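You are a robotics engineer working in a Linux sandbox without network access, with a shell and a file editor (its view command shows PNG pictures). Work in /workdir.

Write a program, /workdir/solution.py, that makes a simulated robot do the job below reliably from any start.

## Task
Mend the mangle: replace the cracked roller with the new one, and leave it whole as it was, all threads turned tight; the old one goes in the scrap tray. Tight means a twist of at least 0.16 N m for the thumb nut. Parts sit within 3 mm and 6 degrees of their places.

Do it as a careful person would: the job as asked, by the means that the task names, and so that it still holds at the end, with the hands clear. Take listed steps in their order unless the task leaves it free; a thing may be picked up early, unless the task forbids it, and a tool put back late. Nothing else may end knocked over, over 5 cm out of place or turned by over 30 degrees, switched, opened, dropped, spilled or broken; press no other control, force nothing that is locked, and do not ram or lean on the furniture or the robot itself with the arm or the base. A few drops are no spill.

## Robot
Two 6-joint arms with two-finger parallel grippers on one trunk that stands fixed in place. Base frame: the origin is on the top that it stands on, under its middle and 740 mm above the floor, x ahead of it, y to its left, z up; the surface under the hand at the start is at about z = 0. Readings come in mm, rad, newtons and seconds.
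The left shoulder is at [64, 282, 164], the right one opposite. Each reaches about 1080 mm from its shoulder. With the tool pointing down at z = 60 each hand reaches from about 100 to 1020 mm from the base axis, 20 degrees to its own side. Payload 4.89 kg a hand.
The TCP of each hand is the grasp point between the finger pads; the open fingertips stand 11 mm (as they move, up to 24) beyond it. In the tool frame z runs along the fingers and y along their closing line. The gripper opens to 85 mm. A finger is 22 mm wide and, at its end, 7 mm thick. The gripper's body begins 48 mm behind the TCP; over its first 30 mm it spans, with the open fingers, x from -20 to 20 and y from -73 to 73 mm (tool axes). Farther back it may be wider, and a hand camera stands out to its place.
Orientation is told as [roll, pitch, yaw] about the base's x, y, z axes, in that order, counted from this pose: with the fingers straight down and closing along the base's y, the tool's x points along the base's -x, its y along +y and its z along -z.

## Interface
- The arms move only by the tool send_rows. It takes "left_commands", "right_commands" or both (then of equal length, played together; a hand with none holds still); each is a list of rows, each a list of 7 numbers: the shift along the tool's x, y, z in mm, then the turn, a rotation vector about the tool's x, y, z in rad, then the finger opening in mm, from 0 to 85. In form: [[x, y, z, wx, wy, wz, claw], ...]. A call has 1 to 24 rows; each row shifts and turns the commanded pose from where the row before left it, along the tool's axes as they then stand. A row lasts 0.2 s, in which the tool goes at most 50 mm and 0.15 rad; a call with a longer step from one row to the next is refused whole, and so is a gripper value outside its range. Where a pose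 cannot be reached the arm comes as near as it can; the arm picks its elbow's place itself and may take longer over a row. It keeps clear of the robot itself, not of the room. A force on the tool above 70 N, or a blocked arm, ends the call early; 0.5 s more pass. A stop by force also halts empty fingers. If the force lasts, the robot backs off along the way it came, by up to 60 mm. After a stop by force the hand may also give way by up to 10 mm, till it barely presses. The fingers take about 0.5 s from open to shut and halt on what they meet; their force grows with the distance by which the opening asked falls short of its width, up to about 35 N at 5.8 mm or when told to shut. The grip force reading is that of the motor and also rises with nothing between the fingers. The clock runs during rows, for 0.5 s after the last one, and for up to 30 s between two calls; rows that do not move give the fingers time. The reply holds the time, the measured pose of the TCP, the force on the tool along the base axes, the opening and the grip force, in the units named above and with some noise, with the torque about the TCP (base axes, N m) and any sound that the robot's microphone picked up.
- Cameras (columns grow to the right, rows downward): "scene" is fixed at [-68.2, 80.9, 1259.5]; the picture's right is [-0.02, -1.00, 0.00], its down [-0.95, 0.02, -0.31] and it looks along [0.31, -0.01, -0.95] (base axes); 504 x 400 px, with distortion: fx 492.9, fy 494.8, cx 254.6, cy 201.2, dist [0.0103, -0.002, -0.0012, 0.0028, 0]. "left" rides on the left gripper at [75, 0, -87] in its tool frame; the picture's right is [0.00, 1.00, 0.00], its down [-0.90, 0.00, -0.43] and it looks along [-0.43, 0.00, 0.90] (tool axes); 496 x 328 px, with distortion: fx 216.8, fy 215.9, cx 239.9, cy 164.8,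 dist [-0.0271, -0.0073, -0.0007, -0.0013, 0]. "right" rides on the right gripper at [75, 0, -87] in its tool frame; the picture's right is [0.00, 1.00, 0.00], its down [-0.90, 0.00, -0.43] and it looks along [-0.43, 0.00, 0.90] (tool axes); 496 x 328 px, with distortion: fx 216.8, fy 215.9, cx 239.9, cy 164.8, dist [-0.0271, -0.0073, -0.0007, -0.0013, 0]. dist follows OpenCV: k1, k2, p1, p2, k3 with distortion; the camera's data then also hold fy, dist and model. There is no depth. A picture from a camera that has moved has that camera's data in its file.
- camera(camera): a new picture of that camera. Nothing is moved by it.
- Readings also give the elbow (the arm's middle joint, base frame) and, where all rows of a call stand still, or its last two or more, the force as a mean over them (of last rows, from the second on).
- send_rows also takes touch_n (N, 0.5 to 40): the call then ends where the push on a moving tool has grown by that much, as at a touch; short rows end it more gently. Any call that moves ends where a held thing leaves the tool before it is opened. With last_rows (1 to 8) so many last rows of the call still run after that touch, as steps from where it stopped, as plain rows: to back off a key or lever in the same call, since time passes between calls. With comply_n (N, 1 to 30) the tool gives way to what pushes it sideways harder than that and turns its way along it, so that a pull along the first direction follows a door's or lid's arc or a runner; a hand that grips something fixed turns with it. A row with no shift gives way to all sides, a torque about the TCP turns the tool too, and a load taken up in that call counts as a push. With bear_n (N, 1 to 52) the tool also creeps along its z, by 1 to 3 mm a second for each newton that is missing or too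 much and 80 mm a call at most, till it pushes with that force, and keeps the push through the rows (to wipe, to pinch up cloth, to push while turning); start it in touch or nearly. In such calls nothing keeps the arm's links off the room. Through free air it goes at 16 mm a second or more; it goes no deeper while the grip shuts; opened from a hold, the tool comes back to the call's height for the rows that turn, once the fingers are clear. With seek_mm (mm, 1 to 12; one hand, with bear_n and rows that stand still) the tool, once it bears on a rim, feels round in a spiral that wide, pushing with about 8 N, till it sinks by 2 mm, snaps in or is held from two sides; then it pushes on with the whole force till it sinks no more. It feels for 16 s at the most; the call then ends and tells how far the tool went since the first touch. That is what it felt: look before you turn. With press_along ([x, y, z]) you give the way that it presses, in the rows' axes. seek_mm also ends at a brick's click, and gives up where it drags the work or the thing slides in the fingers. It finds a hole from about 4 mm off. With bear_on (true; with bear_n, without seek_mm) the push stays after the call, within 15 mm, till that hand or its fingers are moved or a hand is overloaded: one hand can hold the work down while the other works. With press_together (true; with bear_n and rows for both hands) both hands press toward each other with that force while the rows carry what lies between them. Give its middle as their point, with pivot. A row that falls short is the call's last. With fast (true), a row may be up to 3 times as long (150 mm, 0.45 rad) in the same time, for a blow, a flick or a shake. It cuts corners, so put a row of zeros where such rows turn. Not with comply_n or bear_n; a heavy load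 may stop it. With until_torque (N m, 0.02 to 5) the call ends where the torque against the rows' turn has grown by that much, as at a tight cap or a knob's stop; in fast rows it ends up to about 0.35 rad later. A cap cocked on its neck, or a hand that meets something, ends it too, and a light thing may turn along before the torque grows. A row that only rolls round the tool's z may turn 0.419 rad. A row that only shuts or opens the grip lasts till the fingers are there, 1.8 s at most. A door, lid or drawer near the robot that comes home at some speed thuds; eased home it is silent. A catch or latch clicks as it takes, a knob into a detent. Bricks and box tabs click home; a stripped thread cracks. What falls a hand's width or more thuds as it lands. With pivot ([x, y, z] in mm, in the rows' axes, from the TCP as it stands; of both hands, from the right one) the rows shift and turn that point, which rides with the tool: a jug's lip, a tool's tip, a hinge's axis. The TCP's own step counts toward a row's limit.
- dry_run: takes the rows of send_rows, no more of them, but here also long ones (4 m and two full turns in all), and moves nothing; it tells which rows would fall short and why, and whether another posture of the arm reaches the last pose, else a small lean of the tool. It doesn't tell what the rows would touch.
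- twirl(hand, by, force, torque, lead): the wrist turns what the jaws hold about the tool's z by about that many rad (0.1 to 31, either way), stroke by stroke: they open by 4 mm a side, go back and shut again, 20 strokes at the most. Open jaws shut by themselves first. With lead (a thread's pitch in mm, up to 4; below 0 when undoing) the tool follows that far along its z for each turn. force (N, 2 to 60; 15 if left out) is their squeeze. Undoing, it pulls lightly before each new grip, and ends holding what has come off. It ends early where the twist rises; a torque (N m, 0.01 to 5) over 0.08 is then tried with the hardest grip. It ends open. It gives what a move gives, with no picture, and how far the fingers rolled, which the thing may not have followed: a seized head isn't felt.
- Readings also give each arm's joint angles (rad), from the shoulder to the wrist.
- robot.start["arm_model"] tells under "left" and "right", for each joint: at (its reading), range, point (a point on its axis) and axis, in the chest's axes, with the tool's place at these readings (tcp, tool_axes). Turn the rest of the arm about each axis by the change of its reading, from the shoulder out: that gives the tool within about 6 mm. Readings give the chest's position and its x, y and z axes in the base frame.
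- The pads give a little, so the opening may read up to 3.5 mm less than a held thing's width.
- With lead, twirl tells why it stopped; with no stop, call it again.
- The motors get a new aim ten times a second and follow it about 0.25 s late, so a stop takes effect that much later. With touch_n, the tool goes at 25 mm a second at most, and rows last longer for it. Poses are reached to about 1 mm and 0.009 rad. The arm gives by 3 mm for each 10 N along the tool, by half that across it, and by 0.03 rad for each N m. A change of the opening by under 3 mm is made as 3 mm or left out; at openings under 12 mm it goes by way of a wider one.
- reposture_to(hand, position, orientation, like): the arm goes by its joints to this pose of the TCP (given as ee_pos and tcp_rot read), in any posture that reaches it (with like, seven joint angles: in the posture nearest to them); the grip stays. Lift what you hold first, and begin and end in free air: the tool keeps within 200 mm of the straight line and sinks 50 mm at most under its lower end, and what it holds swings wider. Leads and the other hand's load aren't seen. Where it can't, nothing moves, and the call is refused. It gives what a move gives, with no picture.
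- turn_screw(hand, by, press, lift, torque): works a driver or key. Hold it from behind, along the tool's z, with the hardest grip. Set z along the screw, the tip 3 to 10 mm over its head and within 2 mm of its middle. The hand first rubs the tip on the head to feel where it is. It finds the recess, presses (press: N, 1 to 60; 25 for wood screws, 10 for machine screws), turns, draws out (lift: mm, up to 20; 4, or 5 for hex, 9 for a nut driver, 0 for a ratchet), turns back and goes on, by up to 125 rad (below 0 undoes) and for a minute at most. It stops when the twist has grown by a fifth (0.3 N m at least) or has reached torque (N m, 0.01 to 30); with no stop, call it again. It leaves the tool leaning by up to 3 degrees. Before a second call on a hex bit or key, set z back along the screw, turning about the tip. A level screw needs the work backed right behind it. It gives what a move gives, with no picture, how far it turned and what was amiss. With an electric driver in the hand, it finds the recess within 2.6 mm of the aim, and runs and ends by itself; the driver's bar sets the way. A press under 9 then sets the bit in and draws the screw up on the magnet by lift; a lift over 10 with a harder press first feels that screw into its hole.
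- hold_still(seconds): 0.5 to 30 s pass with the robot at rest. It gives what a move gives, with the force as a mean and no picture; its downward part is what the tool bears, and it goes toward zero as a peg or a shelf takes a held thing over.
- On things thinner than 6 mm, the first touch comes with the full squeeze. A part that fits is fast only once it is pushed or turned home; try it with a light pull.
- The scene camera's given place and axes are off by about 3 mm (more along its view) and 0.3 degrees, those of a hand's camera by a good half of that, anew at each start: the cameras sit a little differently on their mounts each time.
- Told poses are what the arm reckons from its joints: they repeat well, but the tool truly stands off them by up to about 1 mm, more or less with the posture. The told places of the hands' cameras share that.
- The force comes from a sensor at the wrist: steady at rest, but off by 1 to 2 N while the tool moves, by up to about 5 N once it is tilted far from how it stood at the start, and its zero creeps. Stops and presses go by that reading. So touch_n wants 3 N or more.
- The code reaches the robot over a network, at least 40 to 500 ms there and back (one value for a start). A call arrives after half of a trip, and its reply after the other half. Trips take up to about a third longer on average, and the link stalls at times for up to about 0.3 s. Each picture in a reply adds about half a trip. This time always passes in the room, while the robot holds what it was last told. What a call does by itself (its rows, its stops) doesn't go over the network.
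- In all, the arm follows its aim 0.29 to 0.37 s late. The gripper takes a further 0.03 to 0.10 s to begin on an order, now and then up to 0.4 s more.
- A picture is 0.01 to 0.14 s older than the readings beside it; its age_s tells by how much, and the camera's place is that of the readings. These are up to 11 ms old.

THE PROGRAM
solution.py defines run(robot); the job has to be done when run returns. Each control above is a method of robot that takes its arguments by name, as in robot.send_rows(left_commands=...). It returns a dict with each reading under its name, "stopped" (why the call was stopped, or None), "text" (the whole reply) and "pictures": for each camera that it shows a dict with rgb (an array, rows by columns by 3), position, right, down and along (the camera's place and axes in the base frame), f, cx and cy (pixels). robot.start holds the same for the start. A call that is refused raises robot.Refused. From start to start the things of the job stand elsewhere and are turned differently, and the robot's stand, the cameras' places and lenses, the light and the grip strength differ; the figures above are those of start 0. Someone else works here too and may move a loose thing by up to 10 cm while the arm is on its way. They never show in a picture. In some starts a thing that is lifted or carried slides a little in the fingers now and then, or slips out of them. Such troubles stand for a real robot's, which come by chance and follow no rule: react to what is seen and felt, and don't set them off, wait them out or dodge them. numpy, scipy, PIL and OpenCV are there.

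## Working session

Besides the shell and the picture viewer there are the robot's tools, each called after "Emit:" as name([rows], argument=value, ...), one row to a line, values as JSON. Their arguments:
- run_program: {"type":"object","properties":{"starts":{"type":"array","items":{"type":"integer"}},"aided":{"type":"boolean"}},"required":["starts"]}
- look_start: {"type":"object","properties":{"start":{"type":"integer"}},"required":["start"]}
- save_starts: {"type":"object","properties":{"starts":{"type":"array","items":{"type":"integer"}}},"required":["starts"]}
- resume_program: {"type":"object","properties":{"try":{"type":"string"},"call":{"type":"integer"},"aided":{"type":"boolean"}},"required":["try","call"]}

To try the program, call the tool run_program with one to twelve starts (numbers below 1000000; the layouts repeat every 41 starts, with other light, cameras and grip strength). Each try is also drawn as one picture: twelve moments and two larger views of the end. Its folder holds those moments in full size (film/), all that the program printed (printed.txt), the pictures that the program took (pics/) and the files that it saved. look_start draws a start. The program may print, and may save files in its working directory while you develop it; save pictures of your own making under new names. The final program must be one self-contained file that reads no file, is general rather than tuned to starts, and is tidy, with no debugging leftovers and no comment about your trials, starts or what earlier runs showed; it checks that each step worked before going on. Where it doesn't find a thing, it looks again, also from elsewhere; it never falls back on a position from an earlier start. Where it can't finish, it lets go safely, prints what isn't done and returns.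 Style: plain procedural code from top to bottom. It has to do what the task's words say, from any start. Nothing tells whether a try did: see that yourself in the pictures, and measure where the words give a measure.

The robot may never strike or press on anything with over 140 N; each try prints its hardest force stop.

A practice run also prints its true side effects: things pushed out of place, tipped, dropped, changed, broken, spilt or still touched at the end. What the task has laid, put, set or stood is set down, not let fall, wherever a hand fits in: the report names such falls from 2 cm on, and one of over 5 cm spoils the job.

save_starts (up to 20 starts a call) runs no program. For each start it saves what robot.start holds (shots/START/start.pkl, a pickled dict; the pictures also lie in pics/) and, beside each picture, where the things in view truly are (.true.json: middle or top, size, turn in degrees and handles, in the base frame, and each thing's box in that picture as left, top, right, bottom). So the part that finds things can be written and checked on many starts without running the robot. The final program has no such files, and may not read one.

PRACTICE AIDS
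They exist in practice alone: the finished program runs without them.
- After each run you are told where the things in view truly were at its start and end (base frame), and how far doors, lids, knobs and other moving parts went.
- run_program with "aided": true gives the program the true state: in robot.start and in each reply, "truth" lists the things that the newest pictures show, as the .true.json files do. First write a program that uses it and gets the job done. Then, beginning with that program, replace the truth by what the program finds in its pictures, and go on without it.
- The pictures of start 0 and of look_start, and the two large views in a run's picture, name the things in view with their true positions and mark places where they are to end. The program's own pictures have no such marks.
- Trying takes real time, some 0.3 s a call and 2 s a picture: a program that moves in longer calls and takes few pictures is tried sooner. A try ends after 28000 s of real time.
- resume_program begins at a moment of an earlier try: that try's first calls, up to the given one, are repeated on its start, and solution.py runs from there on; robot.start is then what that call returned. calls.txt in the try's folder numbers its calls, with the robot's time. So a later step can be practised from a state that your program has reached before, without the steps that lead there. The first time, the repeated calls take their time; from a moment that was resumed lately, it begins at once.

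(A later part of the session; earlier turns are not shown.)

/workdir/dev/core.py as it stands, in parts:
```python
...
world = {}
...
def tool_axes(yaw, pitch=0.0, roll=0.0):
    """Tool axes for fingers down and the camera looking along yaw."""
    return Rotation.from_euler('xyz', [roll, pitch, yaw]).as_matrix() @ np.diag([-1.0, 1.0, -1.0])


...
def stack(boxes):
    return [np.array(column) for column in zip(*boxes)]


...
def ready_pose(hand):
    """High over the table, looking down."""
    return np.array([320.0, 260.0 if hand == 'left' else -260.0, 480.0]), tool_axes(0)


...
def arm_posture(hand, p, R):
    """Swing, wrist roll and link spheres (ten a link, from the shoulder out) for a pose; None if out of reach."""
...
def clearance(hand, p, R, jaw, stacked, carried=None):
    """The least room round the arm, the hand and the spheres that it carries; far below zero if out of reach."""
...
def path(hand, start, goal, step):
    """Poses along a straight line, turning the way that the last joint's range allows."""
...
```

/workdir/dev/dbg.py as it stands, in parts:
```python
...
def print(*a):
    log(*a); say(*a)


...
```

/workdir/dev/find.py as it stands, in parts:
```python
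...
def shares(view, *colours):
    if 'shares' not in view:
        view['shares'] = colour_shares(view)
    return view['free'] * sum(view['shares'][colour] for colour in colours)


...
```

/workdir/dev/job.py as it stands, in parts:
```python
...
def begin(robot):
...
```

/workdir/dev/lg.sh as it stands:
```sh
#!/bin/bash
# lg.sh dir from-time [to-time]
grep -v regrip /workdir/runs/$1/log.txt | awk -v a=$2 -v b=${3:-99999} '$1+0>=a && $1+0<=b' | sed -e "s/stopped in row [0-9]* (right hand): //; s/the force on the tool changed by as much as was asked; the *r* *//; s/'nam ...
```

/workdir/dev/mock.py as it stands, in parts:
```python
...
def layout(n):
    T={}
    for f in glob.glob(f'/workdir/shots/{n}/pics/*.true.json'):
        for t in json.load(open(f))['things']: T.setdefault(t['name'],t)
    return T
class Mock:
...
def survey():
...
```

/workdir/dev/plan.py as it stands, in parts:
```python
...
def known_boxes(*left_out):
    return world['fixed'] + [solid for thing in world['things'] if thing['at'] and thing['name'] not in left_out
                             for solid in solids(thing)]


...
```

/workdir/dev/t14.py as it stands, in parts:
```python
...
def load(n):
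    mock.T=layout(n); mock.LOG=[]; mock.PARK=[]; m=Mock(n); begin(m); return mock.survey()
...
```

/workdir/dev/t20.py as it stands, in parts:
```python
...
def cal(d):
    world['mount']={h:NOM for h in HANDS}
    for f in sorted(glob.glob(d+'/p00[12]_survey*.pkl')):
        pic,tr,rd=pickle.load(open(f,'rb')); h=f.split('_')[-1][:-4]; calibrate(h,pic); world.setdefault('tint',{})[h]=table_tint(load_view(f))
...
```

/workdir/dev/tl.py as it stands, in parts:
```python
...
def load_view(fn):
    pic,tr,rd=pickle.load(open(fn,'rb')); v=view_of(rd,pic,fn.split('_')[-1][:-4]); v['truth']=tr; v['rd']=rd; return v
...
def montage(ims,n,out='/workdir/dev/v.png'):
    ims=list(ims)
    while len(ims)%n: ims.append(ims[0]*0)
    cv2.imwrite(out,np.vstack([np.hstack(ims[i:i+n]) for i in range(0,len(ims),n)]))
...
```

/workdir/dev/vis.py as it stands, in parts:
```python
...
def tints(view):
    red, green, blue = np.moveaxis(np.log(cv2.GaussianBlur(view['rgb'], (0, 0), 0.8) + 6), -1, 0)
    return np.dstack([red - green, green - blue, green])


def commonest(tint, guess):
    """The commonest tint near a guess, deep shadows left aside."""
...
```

Emit:
run_program(starts=[200,201,202,203,204,205,206,207,208,209,210,211], aided=true)

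```text
start 200: the program ran to its end; ended at 1215 s after 534 calls; force stops 0; side effects: none; picture: runs/024_start200/film.png
truly, at the start (base frame, mm): new roller middle [273.0, 233.0, 21.0], turned -171.0 degrees; bearing block middle [298.0, 100.0, 166.0], turned -90.0 degrees; bearing block middle [298.0, -100.0, 166.0], turned -90.0 degrees; yoke bar middle [297.0, 0.0, 201.0], turned -90.0 degrees; thumb nut middle [298.0, 137.0, 217.0], turned -90.0 degrees; thumb nut middle [298.0, -137.0, 217.0], turned -90.0 degrees; cracked roller middle [299.0, 0.0, 130.0], turned -90.0 degrees; scrap top [318.0, -345.0, 4.0], turned -90.0 degrees; cranked lower roller middle [298.0, -19.0, 84.0], turned to 0.0 degrees (shut 0.0, open 360.0)
truly, at the end (base frame, mm): new roller middle [297.0, 0.0, 130.0], turned -90.0 degrees; bearing block middle [299.0, 100.0, 166.0], turned -90.0 degrees; bearing block middle [299.0, -100.0, 166.0], turned -90.0 degrees; yoke bar middle [298.0, -1.0, 201.0], turned -90.0 degrees; thumb nut middle [298.0, 137.0, 217.0], turned -144.0 degrees; thumb nut middle [298.0, -137.0, 217.0], turned 65.0 degrees; cracked roller middle [316.0, -345.0, 25.0], turned 180.0 degrees; scrap top [318.0, -345.0, 4.0], turned -90.0 degrees
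truly, parts that move: cranked lower roller turns from 0 (shut) to 360 (open) degrees: 0 at the start, -0.7 to 0 on the way, -0.7 at the end
DROPPED the left block
the right nut is tight at 0.50 N m
the left nut is tight at 0.57 N m
The mangle is mended.

start 201: the program ran to its end; ended at 941 s after 511 calls; force stops 0; side effects: none; picture: runs/024_start201/film.png
truly, at the start (base frame, mm): new roller middle [389.0, 390.0, 21.0], turned 105.0 degrees; bearing block middle [248.0, 350.0, 166.0], turned -90.0 degrees; bearing block middle [248.0, 150.0, 166.0], turned -90.0 degrees; yoke bar middle [248.0, 250.0, 201.0], turned -90.0 degrees; thumb nut middle [248.0, 387.0, 217.0], turned -90.0 degrees; thumb nut middle [248.0, 113.0, 217.0], turned -90.0 degrees; cracked roller middle [248.0, 250.0, 130.0], turned -90.0 degrees; scrap top [268.0, -95.0, 4.0], turned -90.0 degrees; cranked lower roller middle [248.0, 231.0, 84.0], turned to -0.0 degrees (shut 0.0, open 360.0)
truly, at the end (base frame, mm): new roller middle [248.0, 251.0, 130.0], turned -90.0 degrees; bearing block middle [249.0, 351.0, 166.0], turned -90.0 degrees; bearing block middle [249.0, 150.0, 166.0], turned -90.0 degrees; yoke bar middle [248.0, 249.0, 201.0], turned -90.0 degrees; thumb nut middle [248.0, 387.0, 217.0], turned -114.0 degrees; thumb nut middle [248.0, 113.0, 217.0], turned -114.0 degrees; cracked roller middle [268.0, -92.0, 25.0], turned 180.0 degrees; scrap top [268.0, -95.0, 4.0], turned -90.0 degrees
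truly, parts that move: cranked lower roller turns from 0 (shut) to 360 (open) degrees: -0 at the start, -0.4 to -0 on the way, -0.4 at the end
the right nut is tight at 0.44 N m
the left nut is tight at 0.46 N m
The mangle is mended.

start 202: the program ran to its end; ended at 1113 s after 509 calls; force stops 0; side effects: none; picture: runs/024_start202/film.png
truly, at the start (base frame, mm): new roller middle [345.0, 18.0, 21.0], turned -168.0 degrees; bearing block middle [349.0, -150.0, 166.0], turned -90.0 degrees; bearing block middle [349.0, -349.0, 166.0], turned -90.0 degrees; yoke bar middle [349.0, -249.0, 201.0], turned -90.0 degrees; thumb nut middle [348.0, -113.0, 217.0], turned -90.0 degrees; thumb nut middle [349.0, -387.0, 217.0], turned -90.0 degrees; cracked roller middle [348.0, -249.0, 130.0], turned -90.0 degrees; scrap top [369.0, -595.0, 4.0], turned -90.0 degrees; mangle leaflet middle [639.0, 70.0, 133.0], turned -80.0 degrees; cranked lower roller middle [348.0, -269.0, 84.0], turned to -12.3 degrees (shut 0.0, open 360.0); scrap tray middle [369.0, -595.0, 15.0], turned -90.0 degrees
truly, at the end (base frame, mm): new roller middle [349.0, -249.0, 130.0], turned -90.0 degrees; bearing block middle [348.0, -150.0, 166.0], turned -90.0 degrees; bearing block middle [348.0, -350.0, 166.0], turned -90.0 degrees; yoke bar middle [349.0, -250.0, 201.0], turned -90.0 degrees; thumb nut middle [348.0, -113.0, 217.0], turned 97.0 degrees; thumb nut middle [349.0, -387.0, 217.0], turned -115.0 degrees; cracked roller middle [372.0, -591.0, 25.0], turned 180.0 degrees; scrap top [369.0, -595.0, 4.0], turned -90.0 degrees
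truly, parts that move: cranked lower roller turns from 0 (shut) to 360 (open) degrees: -12.3 at the start, -12.4 to -12.3 on the way, -12.4 at the end
the right nut is tight at 0.45 N m
the left nut is tight at 0.61 N m
The mangle is mended.

start 203: the program ran to its end; ended at 950 s after 478 calls; force stops 0; side effects: none; picture: runs/024_start203/film.png
truly, at the start (base frame, mm): new roller middle [245.0, 138.0, 33.0], turned -171.0 degrees; bearing block middle [298.0, 100.0, 166.0], turned -90.0 degrees; bearing block middle [298.0, -100.0, 166.0], turned -90.0 degrees; yoke bar middle [297.0, 0.0, 201.0], turned -90.0 degrees; thumb nut middle [298.0, 137.0, 217.0], turned -90.0 degrees; thumb nut middle [298.0, -137.0, 217.0], turned -90.0 degrees; cracked roller middle [299.0, 0.0, 130.0], turned -90.0 degrees; scrap top [318.0, -345.0, 4.0], turned -90.0 degrees
truly, at the end (base frame, mm): new roller middle [299.0, 1.0, 130.0], turned -90.0 degrees; bearing block middle [298.0, 100.0, 166.0], turned -90.0 degrees; bearing block middle [298.0, -100.0, 166.0], turned -90.0 degrees; yoke bar middle [298.0, 1.0, 201.0], turned -90.0 degrees; thumb nut middle [298.0, 137.0, 217.0], turned 67.0 degrees; thumb nut middle [298.0, -137.0, 217.0], turned -145.0 degrees; cracked roller middle [317.0, -348.0, 25.0], turned 180.0 degrees; scrap top [318.0, -345.0, 4.0], turned -90.0 degrees
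truly, parts that move: cranked lower roller turns from 0 (shut) to 360 (open) degrees: 0 at the start, 0 to 0.4 on the way, 0.4 at the end
the right nut is tight at 0.48 N m
the left nut is tight at 0.59 N m
The mangle is mended.

start 204: the program ran to its end; ended at 907 s after 474 calls; force stops 0; side effects: none; picture: runs/024_start204/film.png
truly, at the start (base frame, mm): new roller middle [341.0, 259.0, 21.0], turned 174.0 degrees; bearing block middle [348.0, 150.0, 166.0], turned -90.0 degrees; bearing block middle [348.0, -50.0, 166.0], turned -90.0 degrees; yoke bar middle [347.0, 50.0, 201.0], turned -90.0 degrees; thumb nut middle [348.0, 187.0, 217.0], turned -90.0 degrees; thumb nut middle [348.0, -87.0, 217.0], turned -90.0 degrees; cracked roller middle [349.0, 50.0, 130.0], turned -90.0 degrees; scrap top [368.0, -295.0, 4.0], turned -90.0 degrees
truly, at the end (base frame, mm): new roller middle [347.0, 51.0, 130.0], turned -90.0 degrees; bearing block middle [349.0, 150.0, 166.0], turned -90.0 degrees; bearing block middle [349.0, -50.0, 166.0], turned -90.0 degrees; yoke bar middle [348.0, 51.0, 201.0], turned -90.0 degrees; thumb nut middle [348.0, 187.0, 217.0], turned 67.0 degrees; thumb nut middle [348.0, -87.0, 217.0], turned 65.0 degrees; cracked roller middle [371.0, -301.0, 25.0], turned -179.0 degrees; scrap top [368.0, -295.0, 4.0], turned -90.0 degrees
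truly, parts that move: cranked lower roller turns from 0 (shut) to 360 (open) degrees: 0 at the start, 0 to 0.3 on the way, 0.2 at the end
the right nut is tight at 0.64 N m
the left nut is tight at 0.49 N m
The mangle is mended.

start 205: the program ran to its end; ended at 65 s after 52 calls; force stops 0; side effects: none; picture: runs/024_start205/film.png
truly, at the start (base frame, mm): new roller middle [227.0, 237.0, 21.0], turned 23.0 degrees; bearing block middle [298.0, 150.0, 166.0], turned -90.0 degrees; bearing block middle [298.0, -50.0, 166.0], turned -90.0 degrees; yoke bar middle [297.0, 50.0, 201.0], turned -90.0 degrees; thumb nut middle [298.0, 187.0, 217.0], turned -90.0 degrees; thumb nut middle [298.0, -87.0, 217.0], turned -90.0 degrees; cracked roller middle [299.0, 50.0, 130.0], turned -90.0 degrees; scrap top [318.0, -295.0, 4.0], turned -90.0 degrees; cranked lower roller middle [298.0, 31.0, 84.0], turned to 0.0 degrees (shut 0.0, open 360.0); mangle leaflet middle [524.0, 450.0, 133.0], turned -86.0 degrees
truly, at the end (base frame, mm): new roller middle [227.0, 237.0, 21.0], turned 23.0 degrees; bearing block middle [298.0, 150.0, 166.0], turned -90.0 degrees; bearing block middle [298.0, -50.0, 166.0], turned -90.0 degrees; yoke bar middle [297.0, 50.0, 201.0], turned -90.0 degrees; thumb nut middle [298.0, 187.0, 217.0], turned -90.0 degrees; thumb nut middle [298.0, -87.0, 217.0], turned -90.0 degrees; cracked roller middle [299.0, 50.0, 130.0], turned -90.0 degrees; scrap top [318.0, -295.0, 4.0], turned -90.0 degrees; cranked lower roller middle [298.0, 31.0, 84.0], turned to 0.0 degrees (shut 0.0, open 360.0); roller cradle middle [308.0, 380.0, 13.0], turned 0.0 degrees
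truly, parts that move: cranked lower roller turns from 0 (shut) to 360 (open) degrees: 0 at the start, 0 to 0 on the way, 0 at the end
Stopped: a thumb nut is not to be seen on the mangle. Not done: the right nut (unscrewed), the right nut (table), the left nut (unscrewed), the left nut (table), the yoke (table), the right block (table), the left block (table), the cracked roller (tray), the new roller (seat), the right block (seat), the left block (seat), the yoke (seat), the right nut (seat), the right nut (tightened), the left nut (seat), the left nut (tightened)

start 206: the program ran to its end; ended at 913 s after 445 calls; force stops 0; side effects: none; picture: runs/024_start206/film.png
truly, at the start (base frame, mm): new roller middle [398.0, 16.0, 21.0], turned 171.0 degrees; bearing block middle [348.0, -150.0, 166.0], turned -90.0 degrees; bearing block middle [348.0, -349.0, 166.0], turned -90.0 degrees; yoke bar middle [348.0, -251.0, 201.0], turned -90.0 degrees; thumb nut middle [348.0, -113.0, 217.0], turned -90.0 degrees; thumb nut middle [349.0, -387.0, 217.0], turned -90.0 degrees; cracked roller middle [348.0, -249.0, 130.0], turned -90.0 degrees; scrap top [369.0, -595.0, 4.0], turned -90.0 degrees; mangle leaflet middle [629.0, 49.0, 133.0], turned -90.0 degrees; roller cradle middle [358.0, 80.0, 13.0], turned 0.0 degrees; cranked lower roller middle [348.0, -269.0, 84.0], turned to -12.3 degrees (shut 0.0, open 360.0)
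truly, at the end (base frame, mm): new roller middle [349.0, -249.0, 130.0], turned -90.0 degrees; bearing block middle [347.0, -150.0, 166.0], turned -90.0 degrees; bearing block middle [348.0, -349.0, 166.0], turned -90.0 degrees; yoke bar middle [348.0, -250.0, 201.0], turned -90.0 degrees; thumb nut middle [230.0, -83.0, 8.0], turned 66.0 degrees; thumb nut middle [498.0, -443.0, 8.0], turned 112.0 degrees; cracked roller middle [370.0, -596.0, 25.0], turned 180.0 degrees; scrap top [369.0, -595.0, 4.0], turned -90.0 degrees; cranked lower roller middle [348.0, -269.0, 84.0], turned to -12.4 degrees (shut 0.0, open 360.0)
truly, parts that move: cranked lower roller turns from 0 (shut) to 360 (open) degrees: -12.3 at the start, -12.4 to -12 on the way, -12.4 at the end
DROPPED the yoke
Stopped: the right hand cannot get clear. Not done: the right nut (seat), the right nut (tightened), the left nut (seat), the left nut (tightened)

start 207: the program ran to its end; ended at 1227 s after 607 calls; force stops 0; side effects: none; picture: runs/024_start207/film.png
truly, at the start (base frame, mm): new roller middle [443.0, 188.0, 21.0], turned 173.0 degrees; bearing block middle [348.0, 100.0, 166.0], turned -90.0 degrees; bearing block middle [348.0, -100.0, 166.0], turned -90.0 degrees; yoke bar middle [347.0, 0.0, 201.0], turned -90.0 degrees; thumb nut middle [348.0, 137.0, 217.0], turned -90.0 degrees; thumb nut middle [348.0, -137.0, 217.0], turned -90.0 degrees; cracked roller middle [349.0, 0.0, 130.0], turned -90.0 degrees; scrap top [368.0, -345.0, 4.0], turned -90.0 degrees; cranked lower roller middle [348.0, -19.0, 84.0], turned to 0.0 degrees (shut 0.0, open 360.0); mangle leaflet middle [677.0, 340.0, 133.0], turned -90.0 degrees
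truly, at the end (base frame, mm): new roller middle [348.0, 1.0, 130.0], turned -90.0 degrees; bearing block middle [348.0, 100.0, 166.0], turned 91.0 degrees; bearing block middle [349.0, -100.0, 166.0], turned -90.0 degrees; yoke bar middle [348.0, 0.0, 201.0], turned -90.0 degrees; thumb nut middle [348.0, 137.0, 217.0], turned 67.0 degrees; thumb nut middle [348.0, -137.0, 217.0], turned -81.0 degrees; cracked roller middle [368.0, -346.0, 25.0], turned -180.0 degrees; scrap top [368.0, -345.0, 4.0], turned -90.0 degrees
truly, parts that move: cranked lower roller turns from 0 (shut) to 360 (open) degrees: 0 at the start, 0 to 0.1 on the way, 0.1 at the end
DROPPED the left block
DROPPED the new roller
the right nut is tight at 0.58 N m
the left nut is tight at 0.45 N m
The mangle is mended.

start 208: the program ran to its end; ended at 1005 s after 510 calls; force stops 0; side effects: none; picture: runs/024_start208/film.png
truly, at the start (base frame, mm): new roller middle [238.0, 227.0, 21.0], turned 17.0 degrees; bearing block middle [298.0, 100.0, 166.0], turned -90.0 degrees; bearing block middle [298.0, -100.0, 166.0], turned -90.0 degrees; yoke bar middle [297.0, 0.0, 201.0], turned -90.0 degrees; thumb nut middle [298.0, 137.0, 217.0], turned -90.0 degrees; thumb nut middle [298.0, -137.0, 217.0], turned -90.0 degrees; cracked roller middle [299.0, 0.0, 130.0], turned -90.0 degrees; scrap top [318.0, -345.0, 4.0], turned -90.0 degrees; cranked lower roller middle [298.0, -19.0, 84.0], turned to 0.0 degrees (shut 0.0, open 360.0); mangle leaflet middle [529.0, 370.0, 133.0], turned -86.0 degrees
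truly, at the end (base frame, mm): new roller middle [299.0, 1.0, 130.0], turned 90.0 degrees; bearing block middle [298.0, 100.0, 166.0], turned -90.0 degrees; bearing block middle [297.0, -101.0, 166.0], turned -90.0 degrees; yoke bar middle [298.0, 1.0, 201.0], turned -90.0 degrees; thumb nut middle [298.0, 137.0, 217.0], turned -83.0 degrees; thumb nut middle [298.0, -137.0, 217.0], turned 66.0 degrees; cracked roller middle [318.0, -349.0, 25.0], turned 180.0 degrees; scrap top [318.0, -345.0, 4.0], turned -90.0 degrees
truly, parts that move: cranked lower roller turns from 0 (shut) to 360 (open) degrees: 0 at the start, 0 to 0.3 on the way, 0.3 at the end
the right nut is tight at 0.54 N m
the left nut is tight at 0.49 N m
The mangle is mended.

start 209: the program ran to its end; ended at 957 s after 516 calls; force stops 0; side effects: none; picture: runs/024_start209/film.png
truly, at the start (base frame, mm): new roller middle [331.0, 318.0, 21.0], turned 120.0 degrees; bearing block middle [248.0, 250.0, 166.0], turned -90.0 degrees; bearing block middle [248.0, 50.0, 166.0], turned -90.0 degrees; yoke bar middle [247.0, 150.0, 201.0], turned -90.0 degrees; thumb nut middle [248.0, 287.0, 217.0], turned -90.0 degrees; thumb nut middle [248.0, 13.0, 217.0], turned -90.0 degrees; cracked roller middle [249.0, 150.0, 130.0], turned -90.0 degrees; scrap top [268.0, -195.0, 4.0], turned -90.0 degrees; cranked lower roller middle [248.0, 131.0, 84.0], turned to 0.0 degrees (shut 0.0, open 360.0)
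truly, at the end (base frame, mm): new roller middle [247.0, 150.0, 130.0], turned -90.0 degrees; bearing block middle [248.0, 250.0, 166.0], turned -90.0 degrees; bearing block middle [248.0, 50.0, 166.0], turned -90.0 degrees; yoke bar middle [248.0, 150.0, 201.0], turned -90.0 degrees; thumb nut middle [248.0, 287.0, 217.0], turned -115.0 degrees; thumb nut middle [248.0, 13.0, 217.0], turned -88.0 degrees; cracked roller middle [269.0, -200.0, 25.0], turned 180.0 degrees; scrap top [268.0, -195.0, 4.0], turned -90.0 degrees
truly, parts that move: cranked lower roller turns from 0 (shut) to 360 (open) degrees: 0 at the start, 0 to 0.3 on the way, 0.2 at the end
DROPPED the yoke
the right nut is tight at 0.58 N m
the left nut is tight at 0.70 N m
The mangle is mended.

start 210: the program ran to its end; ended at 1067 s after 482 calls; force stops 0; side effects: none; picture: runs/024_start210/film.png
truly, at the start (base frame, mm): new roller middle [326.0, 296.0, 21.0], turned 96.0 degrees; bearing block middle [248.0, 250.0, 166.0], turned -90.0 degrees; bearing block middle [248.0, 50.0, 166.0], turned -90.0 degrees; yoke bar middle [247.0, 150.0, 201.0], turned -90.0 degrees; thumb nut middle [248.0, 287.0, 217.0], turned -90.0 degrees; thumb nut middle [248.0, 13.0, 217.0], turned -90.0 degrees; cracked roller middle [249.0, 150.0, 130.0], turned -90.0 degrees; scrap top [268.0, -195.0, 4.0], turned -90.0 degrees; mangle leaflet middle [508.0, 433.0, 133.0], turned -93.0 degrees
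truly, at the end (base frame, mm): new roller middle [249.0, 151.0, 130.0], turned 90.0 degrees; bearing block middle [247.0, 250.0, 166.0], turned -90.0 degrees; bearing block middle [247.0, 49.0, 166.0], turned -90.0 degrees; yoke bar middle [248.0, 149.0, 201.0], turned -90.0 degrees; thumb nut middle [248.0, 287.0, 217.0], turned -113.0 degrees; thumb nut middle [248.0, 13.0, 217.0], turned 67.0 degrees; cracked roller middle [269.0, -192.0, 25.0], turned -180.0 degrees; scrap top [268.0, -195.0, 4.0], turned -90.0 degrees
truly, parts that move: cranked lower roller turns from 0 (shut) to 360 (open) degrees: 0 at the start, -0.5 to 0 on the way, -0.5 at the end
the right nut is tight at 0.66 N m
the left nut is tight at 0.55 N m
The mangle is mended.

start 211: the program ran to its end; ended at 1106 s after 499 calls; force stops 0; side effects: none; picture: runs/024_start211/film.png
truly, at the start (base frame, mm): new roller middle [313.0, 307.0, 21.0], turned 32.0 degrees; bearing block middle [348.0, 150.0, 166.0], turned -90.0 degrees; yoke bar middle [347.0, 50.0, 201.0], turned -90.0 degrees; thumb nut middle [348.0, 187.0, 217.0], turned -90.0 degrees; thumb nut middle [348.0, -87.0, 217.0], turned -90.0 degrees; cracked roller middle [349.0, 50.0, 130.0], turned -90.0 degrees; scrap top [368.0, -295.0, 4.0], turned -90.0 degrees; cranked lower roller middle [348.0, 31.0, 84.0], turned to 0.0 degrees (shut 0.0, open 360.0); mangle leaflet middle [633.0, 376.0, 133.0], turned -78.0 degrees
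truly, at the end (base frame, mm): new roller middle [348.0, 51.0, 130.0], turned 90.0 degrees; bearing block middle [348.0, 150.0, 166.0], turned -90.0 degrees; yoke bar middle [347.0, 51.0, 201.0], turned -90.0 degrees; thumb nut middle [348.0, 187.0, 217.0], turned 36.0 degrees; thumb nut middle [348.0, -87.0, 217.0], turned -113.0 degrees; cracked roller middle [369.0, -299.0, 25.0], turned 179.0 degrees; scrap top [368.0, -295.0, 4.0], turned -90.0 degrees
truly, parts that move: cranked lower roller turns from 0 (shut) to 360 (open) degrees: 0 at the start, 0 to 0.1 on the way, 0.1 at the end
the right nut is tight at 0.52 N m
the left nut is tight at 0.47 N m
The mangle is mended.
```

```bash
cd /workdir/dev; W=220 ./lg.sh 024_start205 0 | cut -c1-200; echo; grep -n DROPPED ../runs/024_start206/log.txt | cut -c1-100; W=220 ./lg.sh 024_start206 0 | tail -22; python3 - <<'EOF'
import sys,glob
exec(open('t23.py').read().split("if __name__=='__main__':\n  last")[0])
d='/workdir/runs/024_start205'; cal(d); fs=sorted(glob.glob(d+'/p*.pkl')); print([f[-24:] for f in fs])
montage([load_view(f)['rgb'][:,:,::-1].clip(0,255).astype(np.uint8) for f in fs],3)
EOF
```

```text
30 make_out p2 mangle [300.7 40.3 6. ] yaw 88.8 z [0. 0. 1.] | no truth
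30 make_out p2 yoke [297.6 50.7 201. ] yaw -90.8 z [0. 0. 1.] | err [0.6 0.7 0. ] tyaw -90.0 tilt 2
35 make_out p3 yoke [289.6 40. 201. ] yaw -83.2 z [0. 0. 1.] | err [ -7.4 -10. 0. ] tyaw -90.0 tilt 2
43 rod p5 [303.6 -96.2 217. ] -> [298.3 -86.7 217. ]
61 Stopped: a thumb nut is not to be seen on mangle. Not done: right nut (unscrewed), right nut (table), left nut (unscrewed), left nut (table), yoke (table), right block (table), left block (table), 

40:340 DROPPED the yoke r [519.1, -344.9, 291.7] [0.0, 0.0, 1.567] F[1.2, 0.0, -0.5] T[-0.01, 0.13, 
878 route right [ 543.4 -442.8 58.7] [ 320. -260. 480.] None 1.1s
878 route right [ 543.4 -442.8 58.7] [ 549.4 -492.4 270. ] None 1.3s
878 route right [ 543.4 -442.8 58.7] [ 320. -260. 480.] None 1.1s
878 route right [ 543.4 -442.8 58.7] [ 599.1 -344. 200. ] None 0.5s
878 route right [ 543.4 -442.8 58.7] [ 320. -260. 480.] None 1.1s
878 route right [ 543.4 -442.8 58.7] [ 549.5 -393.4 270. ] None 0.6s
878 route right [ 543.4 -442.8 58.7] [ 320. -260. 480.] None 1.2s
878 route right [ 543.4 -442.8 58.7] [ 500. -442.8 350. ] None 1.0s
878 route right [ 543.4 -442.8 58.7] [ 320. -260. 480.] None 1.2s
878 route right [ 543.4 -442.8 58.7] [ 400.8 -541.6 200. ] None 1.2s
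878 route right [ 543.4 -442.8 58.7] [ 320. -260. 480.] None 1.1s
878 route right [ 543.4 -442.8 58.7] [ 450.4 -492.2 270. ] None 1.1s
878 route right [ 543.4 -442.8 58.7] [ 320. -260. 480.] None 1.1s
878 route right [ 543.4 -442.8 58.7] [ 450.5 -393.2 270. ] None 0.9s
878 route right [ 543.4 -442.8 58.7] [ 320. -260. 480.] None 1.1s
878 route right [ 543.4 -442.8 58.7] [ 500. -442.8 350. ] None 1.3s
878 route right [ 543.4 -442.8 58.7] [ 320. -260. 480.] None 1.1s
878 route right [ 543.4 -442.8 58.7] [ 500. -442.8 350. ] None 0.6s
878 route right [ 543.4 -442.8 58.7] [ 320. -260. 480.] None 1.1s
878 route right [ 543.4 -442.8 58.7] [ 320. -260. 480.] None 1.1s
878 route right [ 543.4 -442.8 58.7] [ 320. -260. 480.] None 1.1s
878 Stopped: right hand cannot get clear. Not done: right nut (seat), right nut (tightened), left nut (seat), left nut (tightened)
['205/p001_survey_left.pkl', '05/p002_survey_right.pkl', '05/p003_survey_right.pkl', '5/p004_findrod_right.pkl', '5/p005_findrod_right.pkl', '5/p006_findrod_right.pkl', '5/p007_findrod_right.pkl', '5/p008_findrod_right.pkl', '5/p009_findrod_right.pkl', '5/p010_findrod_right.pkl']
```

View /workdir/dev/v.png

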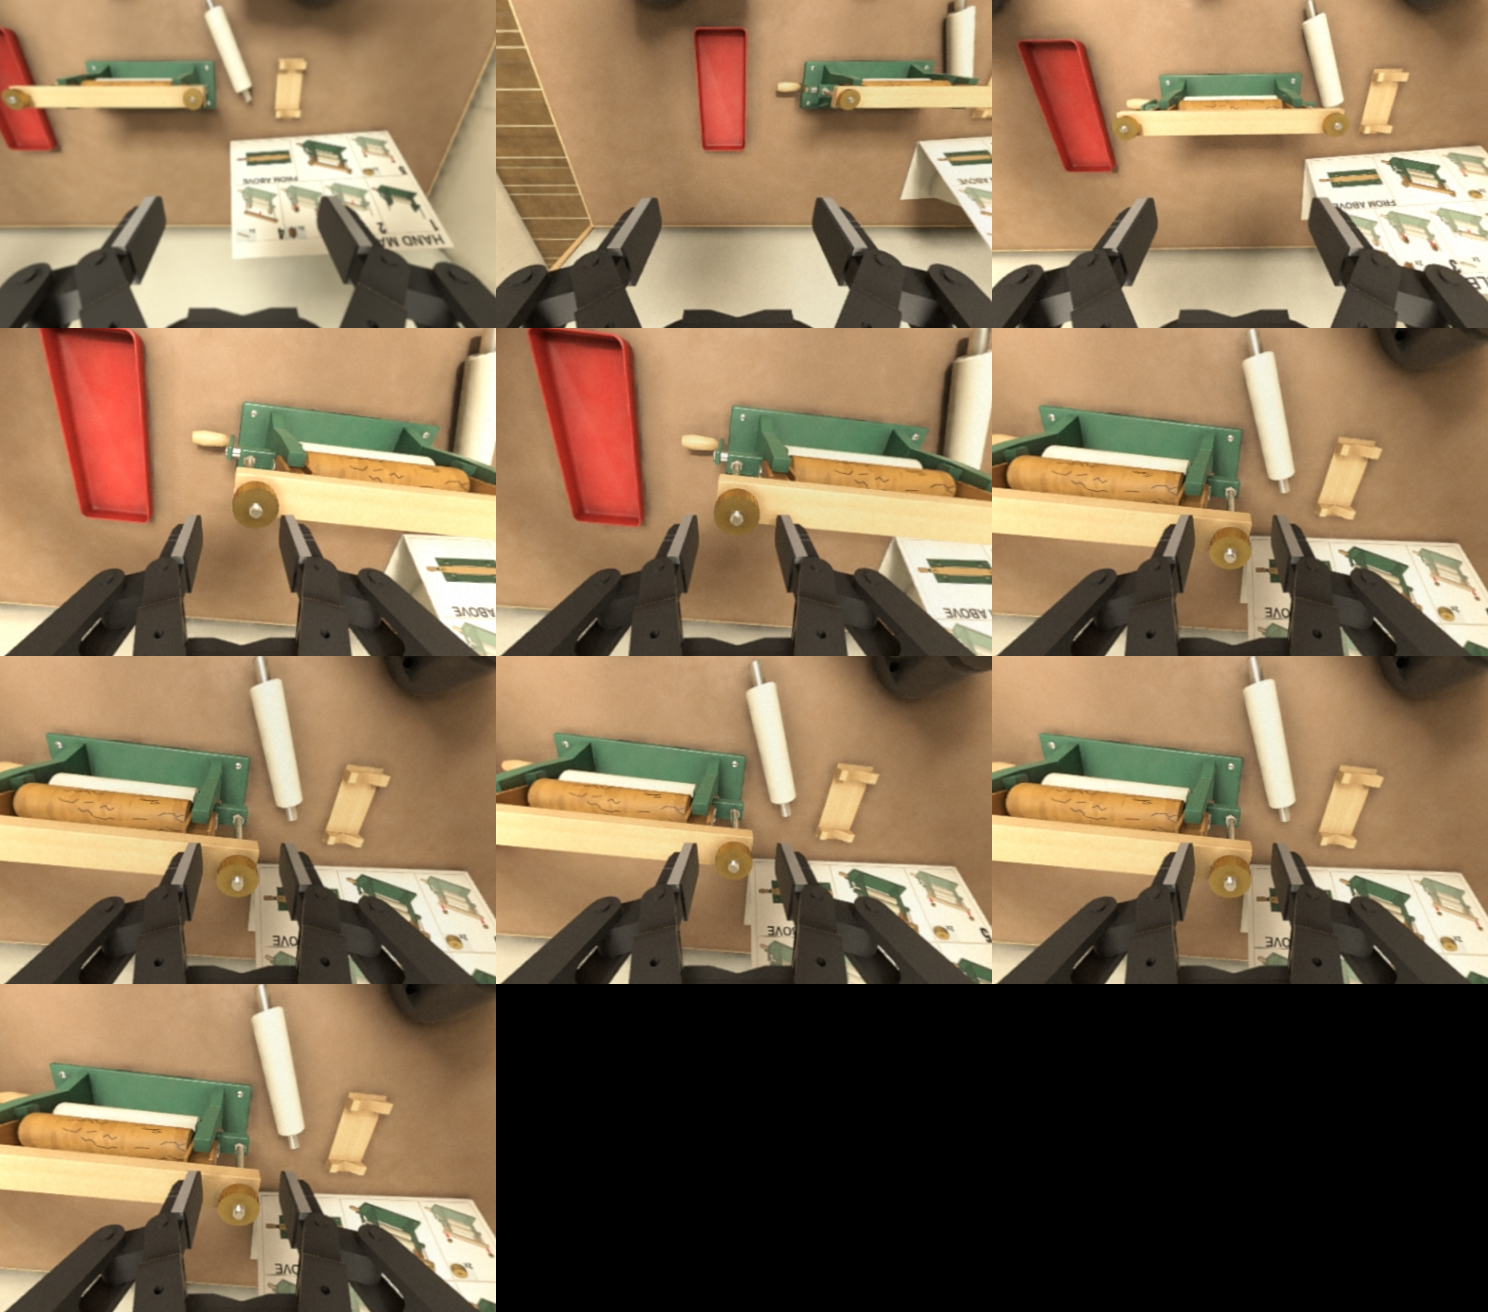

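```bash
cd /workdir/dev; cat > t41.py <<'EOF'
exec(open('t23.py').read().split("if __name__=='__main__':\n  last")[0])
PAL=np.array([(90,120,160),(130,220,240),(0,150,170),(0,110,255),(220,240,240),(255,255,255),(128,128,128),(0,0,0),(0,140,0),(0,0,220)],np.uint8)
def classes(v):
    shares(v,'table'); return PAL[np.stack(list(v['shares'].values())).argmax(axis=0)]
if __name__=='__main__':
  d=sys.argv[1]; cal(d); ims=[]
  for k in sys.argv[2:]:
    v=load_view(glob.glob(f'{d}/p{int(k):03d}_*')[0]); ims+=[cv2.resize(a,None,fx=1.5,fy=1.5,interpolation=0) for a in (v['rgb'][:,:,::-1].clip(0,255).astype(np.uint8),classes(v))]
  montage(ims,2)
EOF
python3 t41.py ../runs/024_start205 3;  W=220 ./lg.sh 024_start206 800 878 | head -12
```

```text
808 take p34 True [ 469.7 -143.1 8. ] yaw -90.0 z [0. 0. 1.] | err [-0.3 -1.1 -0. ] tyaw 90.0 tilt 0 r [469.7, -143.2, 71.3] [-0.003, 0, 1.569] F[-0.2, 0.1, -2.1] op 32.0 
817 hold p35 yoke [-0. -0. 18.5] tilt [-0. 0.2 0. ] err [ 0.3 0.2 -0.4]
822 STOP {'touch_n': 8} [349.4, -250, 219.4] [0.005, 0.002, -1.571] F[-0.3, -0.7, 0.6] op 32.0 
822 fit_in True [ 0.9 0. -0.1]
825 == bring right nut seat
832 sight p36 x1 right nut [ 530.2 -458. 10. ] -> [ 530.2 -458. 14.5] yaw -17.7 z [-0.3 -1. 0. ] | err [ 0.2 -0. 0.5] tyaw 162.0 tilt 90 0.3s
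838 sight p37 x2 right nut [ 530.2 -458. 14.5] -> [ 530.7 -458.2 14.5] yaw -17.9 z [-0.3 -1. 0. ] | err [ 0.7 -0.2 0.5] tyaw 162.0 tilt 90 0.6s
845 sight p38 x3 right nut [ 530.7 -458.2 14.5] -> [ 530.7 -458.3 14.5] yaw -17.4 z [-0.3 -1. 0. ] | err [ 0.7 -0.3 0.5] tyaw 162.0 tilt 90 1.0s
845 plan right nut seat NONE 0.0s
845 plan right nut table right [ 525.6 -474.8 26.2] [ 0. 45. -107.4] jaw 45 off [ 4. 0. 20.5] way [[0, 0, 45]] 0.1s
864 take p39 True [ 530.3 -458.7 14.5] yaw -17.7 z [-0.3 -1. 0. ] | err [ 0.3 -0.7 0.5] tyaw 162.0 tilt 90 r [524.6, -475.8, 72] [-0.002, 0.787, -1.874] F[-1.3, -1.1, -2.4] op 27.7 
875 STOP {'touch_n': 5} [511.6, -442.8, 26.8] [0.004, -0.784, 3.137] F[0, 0.3, -0.7] op 27.7 
```

View /workdir/dev/v.png

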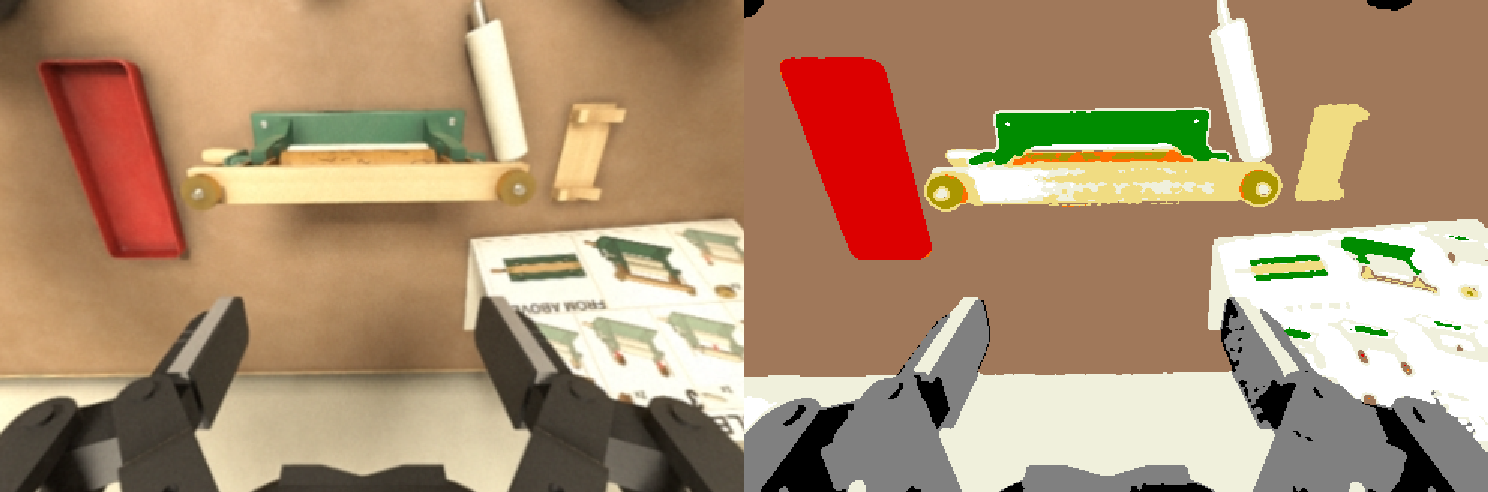

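```bash
cd /workdir/dev; python3 - <<'EOF'
import sys; __name__='x'
exec(open('t41.py').read())
d='../runs/024_start205'; cal(d); v=load_view(glob.glob(d+'/p003*')[0]); T=tints(v); tb=commonest(T,world['tint']['right']); print(tb)
for x in range(160,330,15): print(x,v['rgb'][124,x].round(),T[124,x]-tb)
print('roller',v['rgb'][60,335].round(),T[60,335]-tb,'leaflet',v['rgb'][165,400],T[165,400]-tb)
EOF
```

```text
[0.24 0.33 4.97]
160 [255. 247. 185.] [-0.2  -0.05  0.56]
175 [255. 246. 183.] [-0.2  -0.05  0.56]
190 [255. 241. 179.] [-0.18 -0.04  0.54]
205 [255. 241. 178.] [-0.18 -0.04  0.53]
220 [255. 236. 173.] [-0.16 -0.03  0.52]
235 [254. 233. 170.] [-0.15 -0.02  0.51]
250 [254. 235. 172.] [-0.16 -0.03  0.51]
265 [254. 234. 170.] [-0.15 -0.03  0.5 ]
280 [254. 234. 172.] [-0.16 -0.03  0.52]
295 [255. 234. 173.] [-0.16 -0.03  0.51]
310 [254. 234. 170.] [-0.16 -0.02  0.51]
325 [248. 210. 144.] [-0.07  0.02  0.4 ]
roller [254. 254. 232.] [-0.24 -0.24  0.59] leaflet [101.93 113.46  83.71] [-0.32 -0.07 -0.13]
```

```bash
cd /workdir/dev; W=250 ./lg.sh 024_start206 864 878 | head -5; cat > t42.py <<'EOF'
import sys; __name__='x'
exec(open('mock.py').read()); import builtins; print=builtins.print
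T=layout(1); LOG=[]; PARK=[]; m=Mock(1); begin(m); things=survey(); world['jaw']['right']=45
R=tool_axes(3.137,-0.784); p=np.array([543.4,-442.8,58.7]); st=stack(known_boxes())
for z in range(0,500,40):
    a=arm_posture('right',p+z*Z,R); print(z,round(clearance('right',p+z*Z,R,45,st)),a and round(a[0],2),a and round(a[1],2))
for q,Q in path('right',(p+200*Z,R),ready_pose('right'),40)[::2]:
    a=arm_posture('right',q,Q); print(q,round(clearance('right',q,Q,45,st)),a and round(a[0],2),a and round(a[1],2))
EOF
python3 t42.py
```

```text
864 take p39 True [ 530.3 -458.7 14.5] yaw -17.7 z [-0.3 -1. 0. ] | err [ 0.3 -0.7 0.5] tyaw 162.0 tilt 90 r [524.6, -475.8, 72] [-0.002, 0.787, -1.874] F[-1.3, -1.1, -2.4] op 27.7 
875 STOP {'touch_n': 5} [511.6, -442.8, 26.8] [0.004, -0.784, 3.137] F[0, 0.3, -0.7] op 27.7 
875 lay_down True [ 500. -442.5 8. ] [-0. -0.3 1.5]
878 route right [ 543.4 -442.8 58.7] [ 500. -442.8 200. ] None 1.1s
878 route right [ 543.4 -442.8 58.7] [ 320. -260. 480.] None 1.1s
0 -100 -0.24 2.97
40 -100 -0.24 2.97
80 -100 -0.24 2.97
120 -100 -0.24 2.97
160 -100 -0.24 2.97
200 -100 -0.24 2.97
240 -100 -0.24 2.97
280 -100 -0.24 2.97
320 -100 -0.24 2.97
360 -100 -0.24 2.97
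400 -100 -0.24 2.97
440 -100 -0.24 2.97
480 -100 None None
[ 543. -443.  259.] -100 -0.24 2.97
[ 527. -429.  275.] 65 -0.17 2.83
[ 510. -416.  291.] 88 -0.11 2.67
[ 494. -402.  308.] 88 -0.05 2.49
[ 477. -389.  324.] 88 -0.0 2.29
[ 461. -375.  341.] 88 0.04 2.07
[ 444. -362.  357.] 88 0.06 1.83
[ 428. -348.  373.] 88 0.07 1.59
[ 411. -334.  390.] 88 0.07 1.34
[ 394. -321.  406.] 88 0.06 1.1
[ 378. -307.  423.] 88 0.05 0.85
[ 361. -294.  439.] 88 0.04 0.62
[ 345. -280.  455.] 88 0.05 0.4
[ 328. -267.  472.] 88 0.07 0.19
```

```bash
cd /workdir/dev; python3 -c "
import pickle;s=pickle.load(open('../shots/0/start.pkl','rb'));print(s['arm_model']['right']['range'],s['arm_model']['left']['range'])"; grep -n "arm_posture\|ROLL_LIMIT" core.py plan.py look.py job.py find.py
```

```text
[[-2.96706, 2.96706], [-1.65806, 1.95477], [0.0, 0.0], [0.03491, 2.86234], [-1.15192, 4.76475], [-2.96706, 2.96706], [-3.05433, 3.05433]] [[-2.96706, 2.96706], [-1.65806, 1.95477], [0.0, 0.0], [0.03491, 2.86234], [-1.15192, 4.76475], [-2.96706, 2.96706], [-3.05433, 3.05433]]
core.py:21:ROLL_LIMIT = 2.97
core.py:123:def arm_posture(hand, p, R):
core.py:159:    posture = arm_posture(hand, p, R)
core.py:160:    if posture is None or abs(posture[1]) > ROLL_LIMIT:
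core.py:234:    first, last = arm_posture(hand, p0, R0), arm_posture(hand, p1, R1)
job.py:288:    world['resting'] = {hand: arm_posture(hand, *standby_pose(hand))[2] for hand in HANDS}
```

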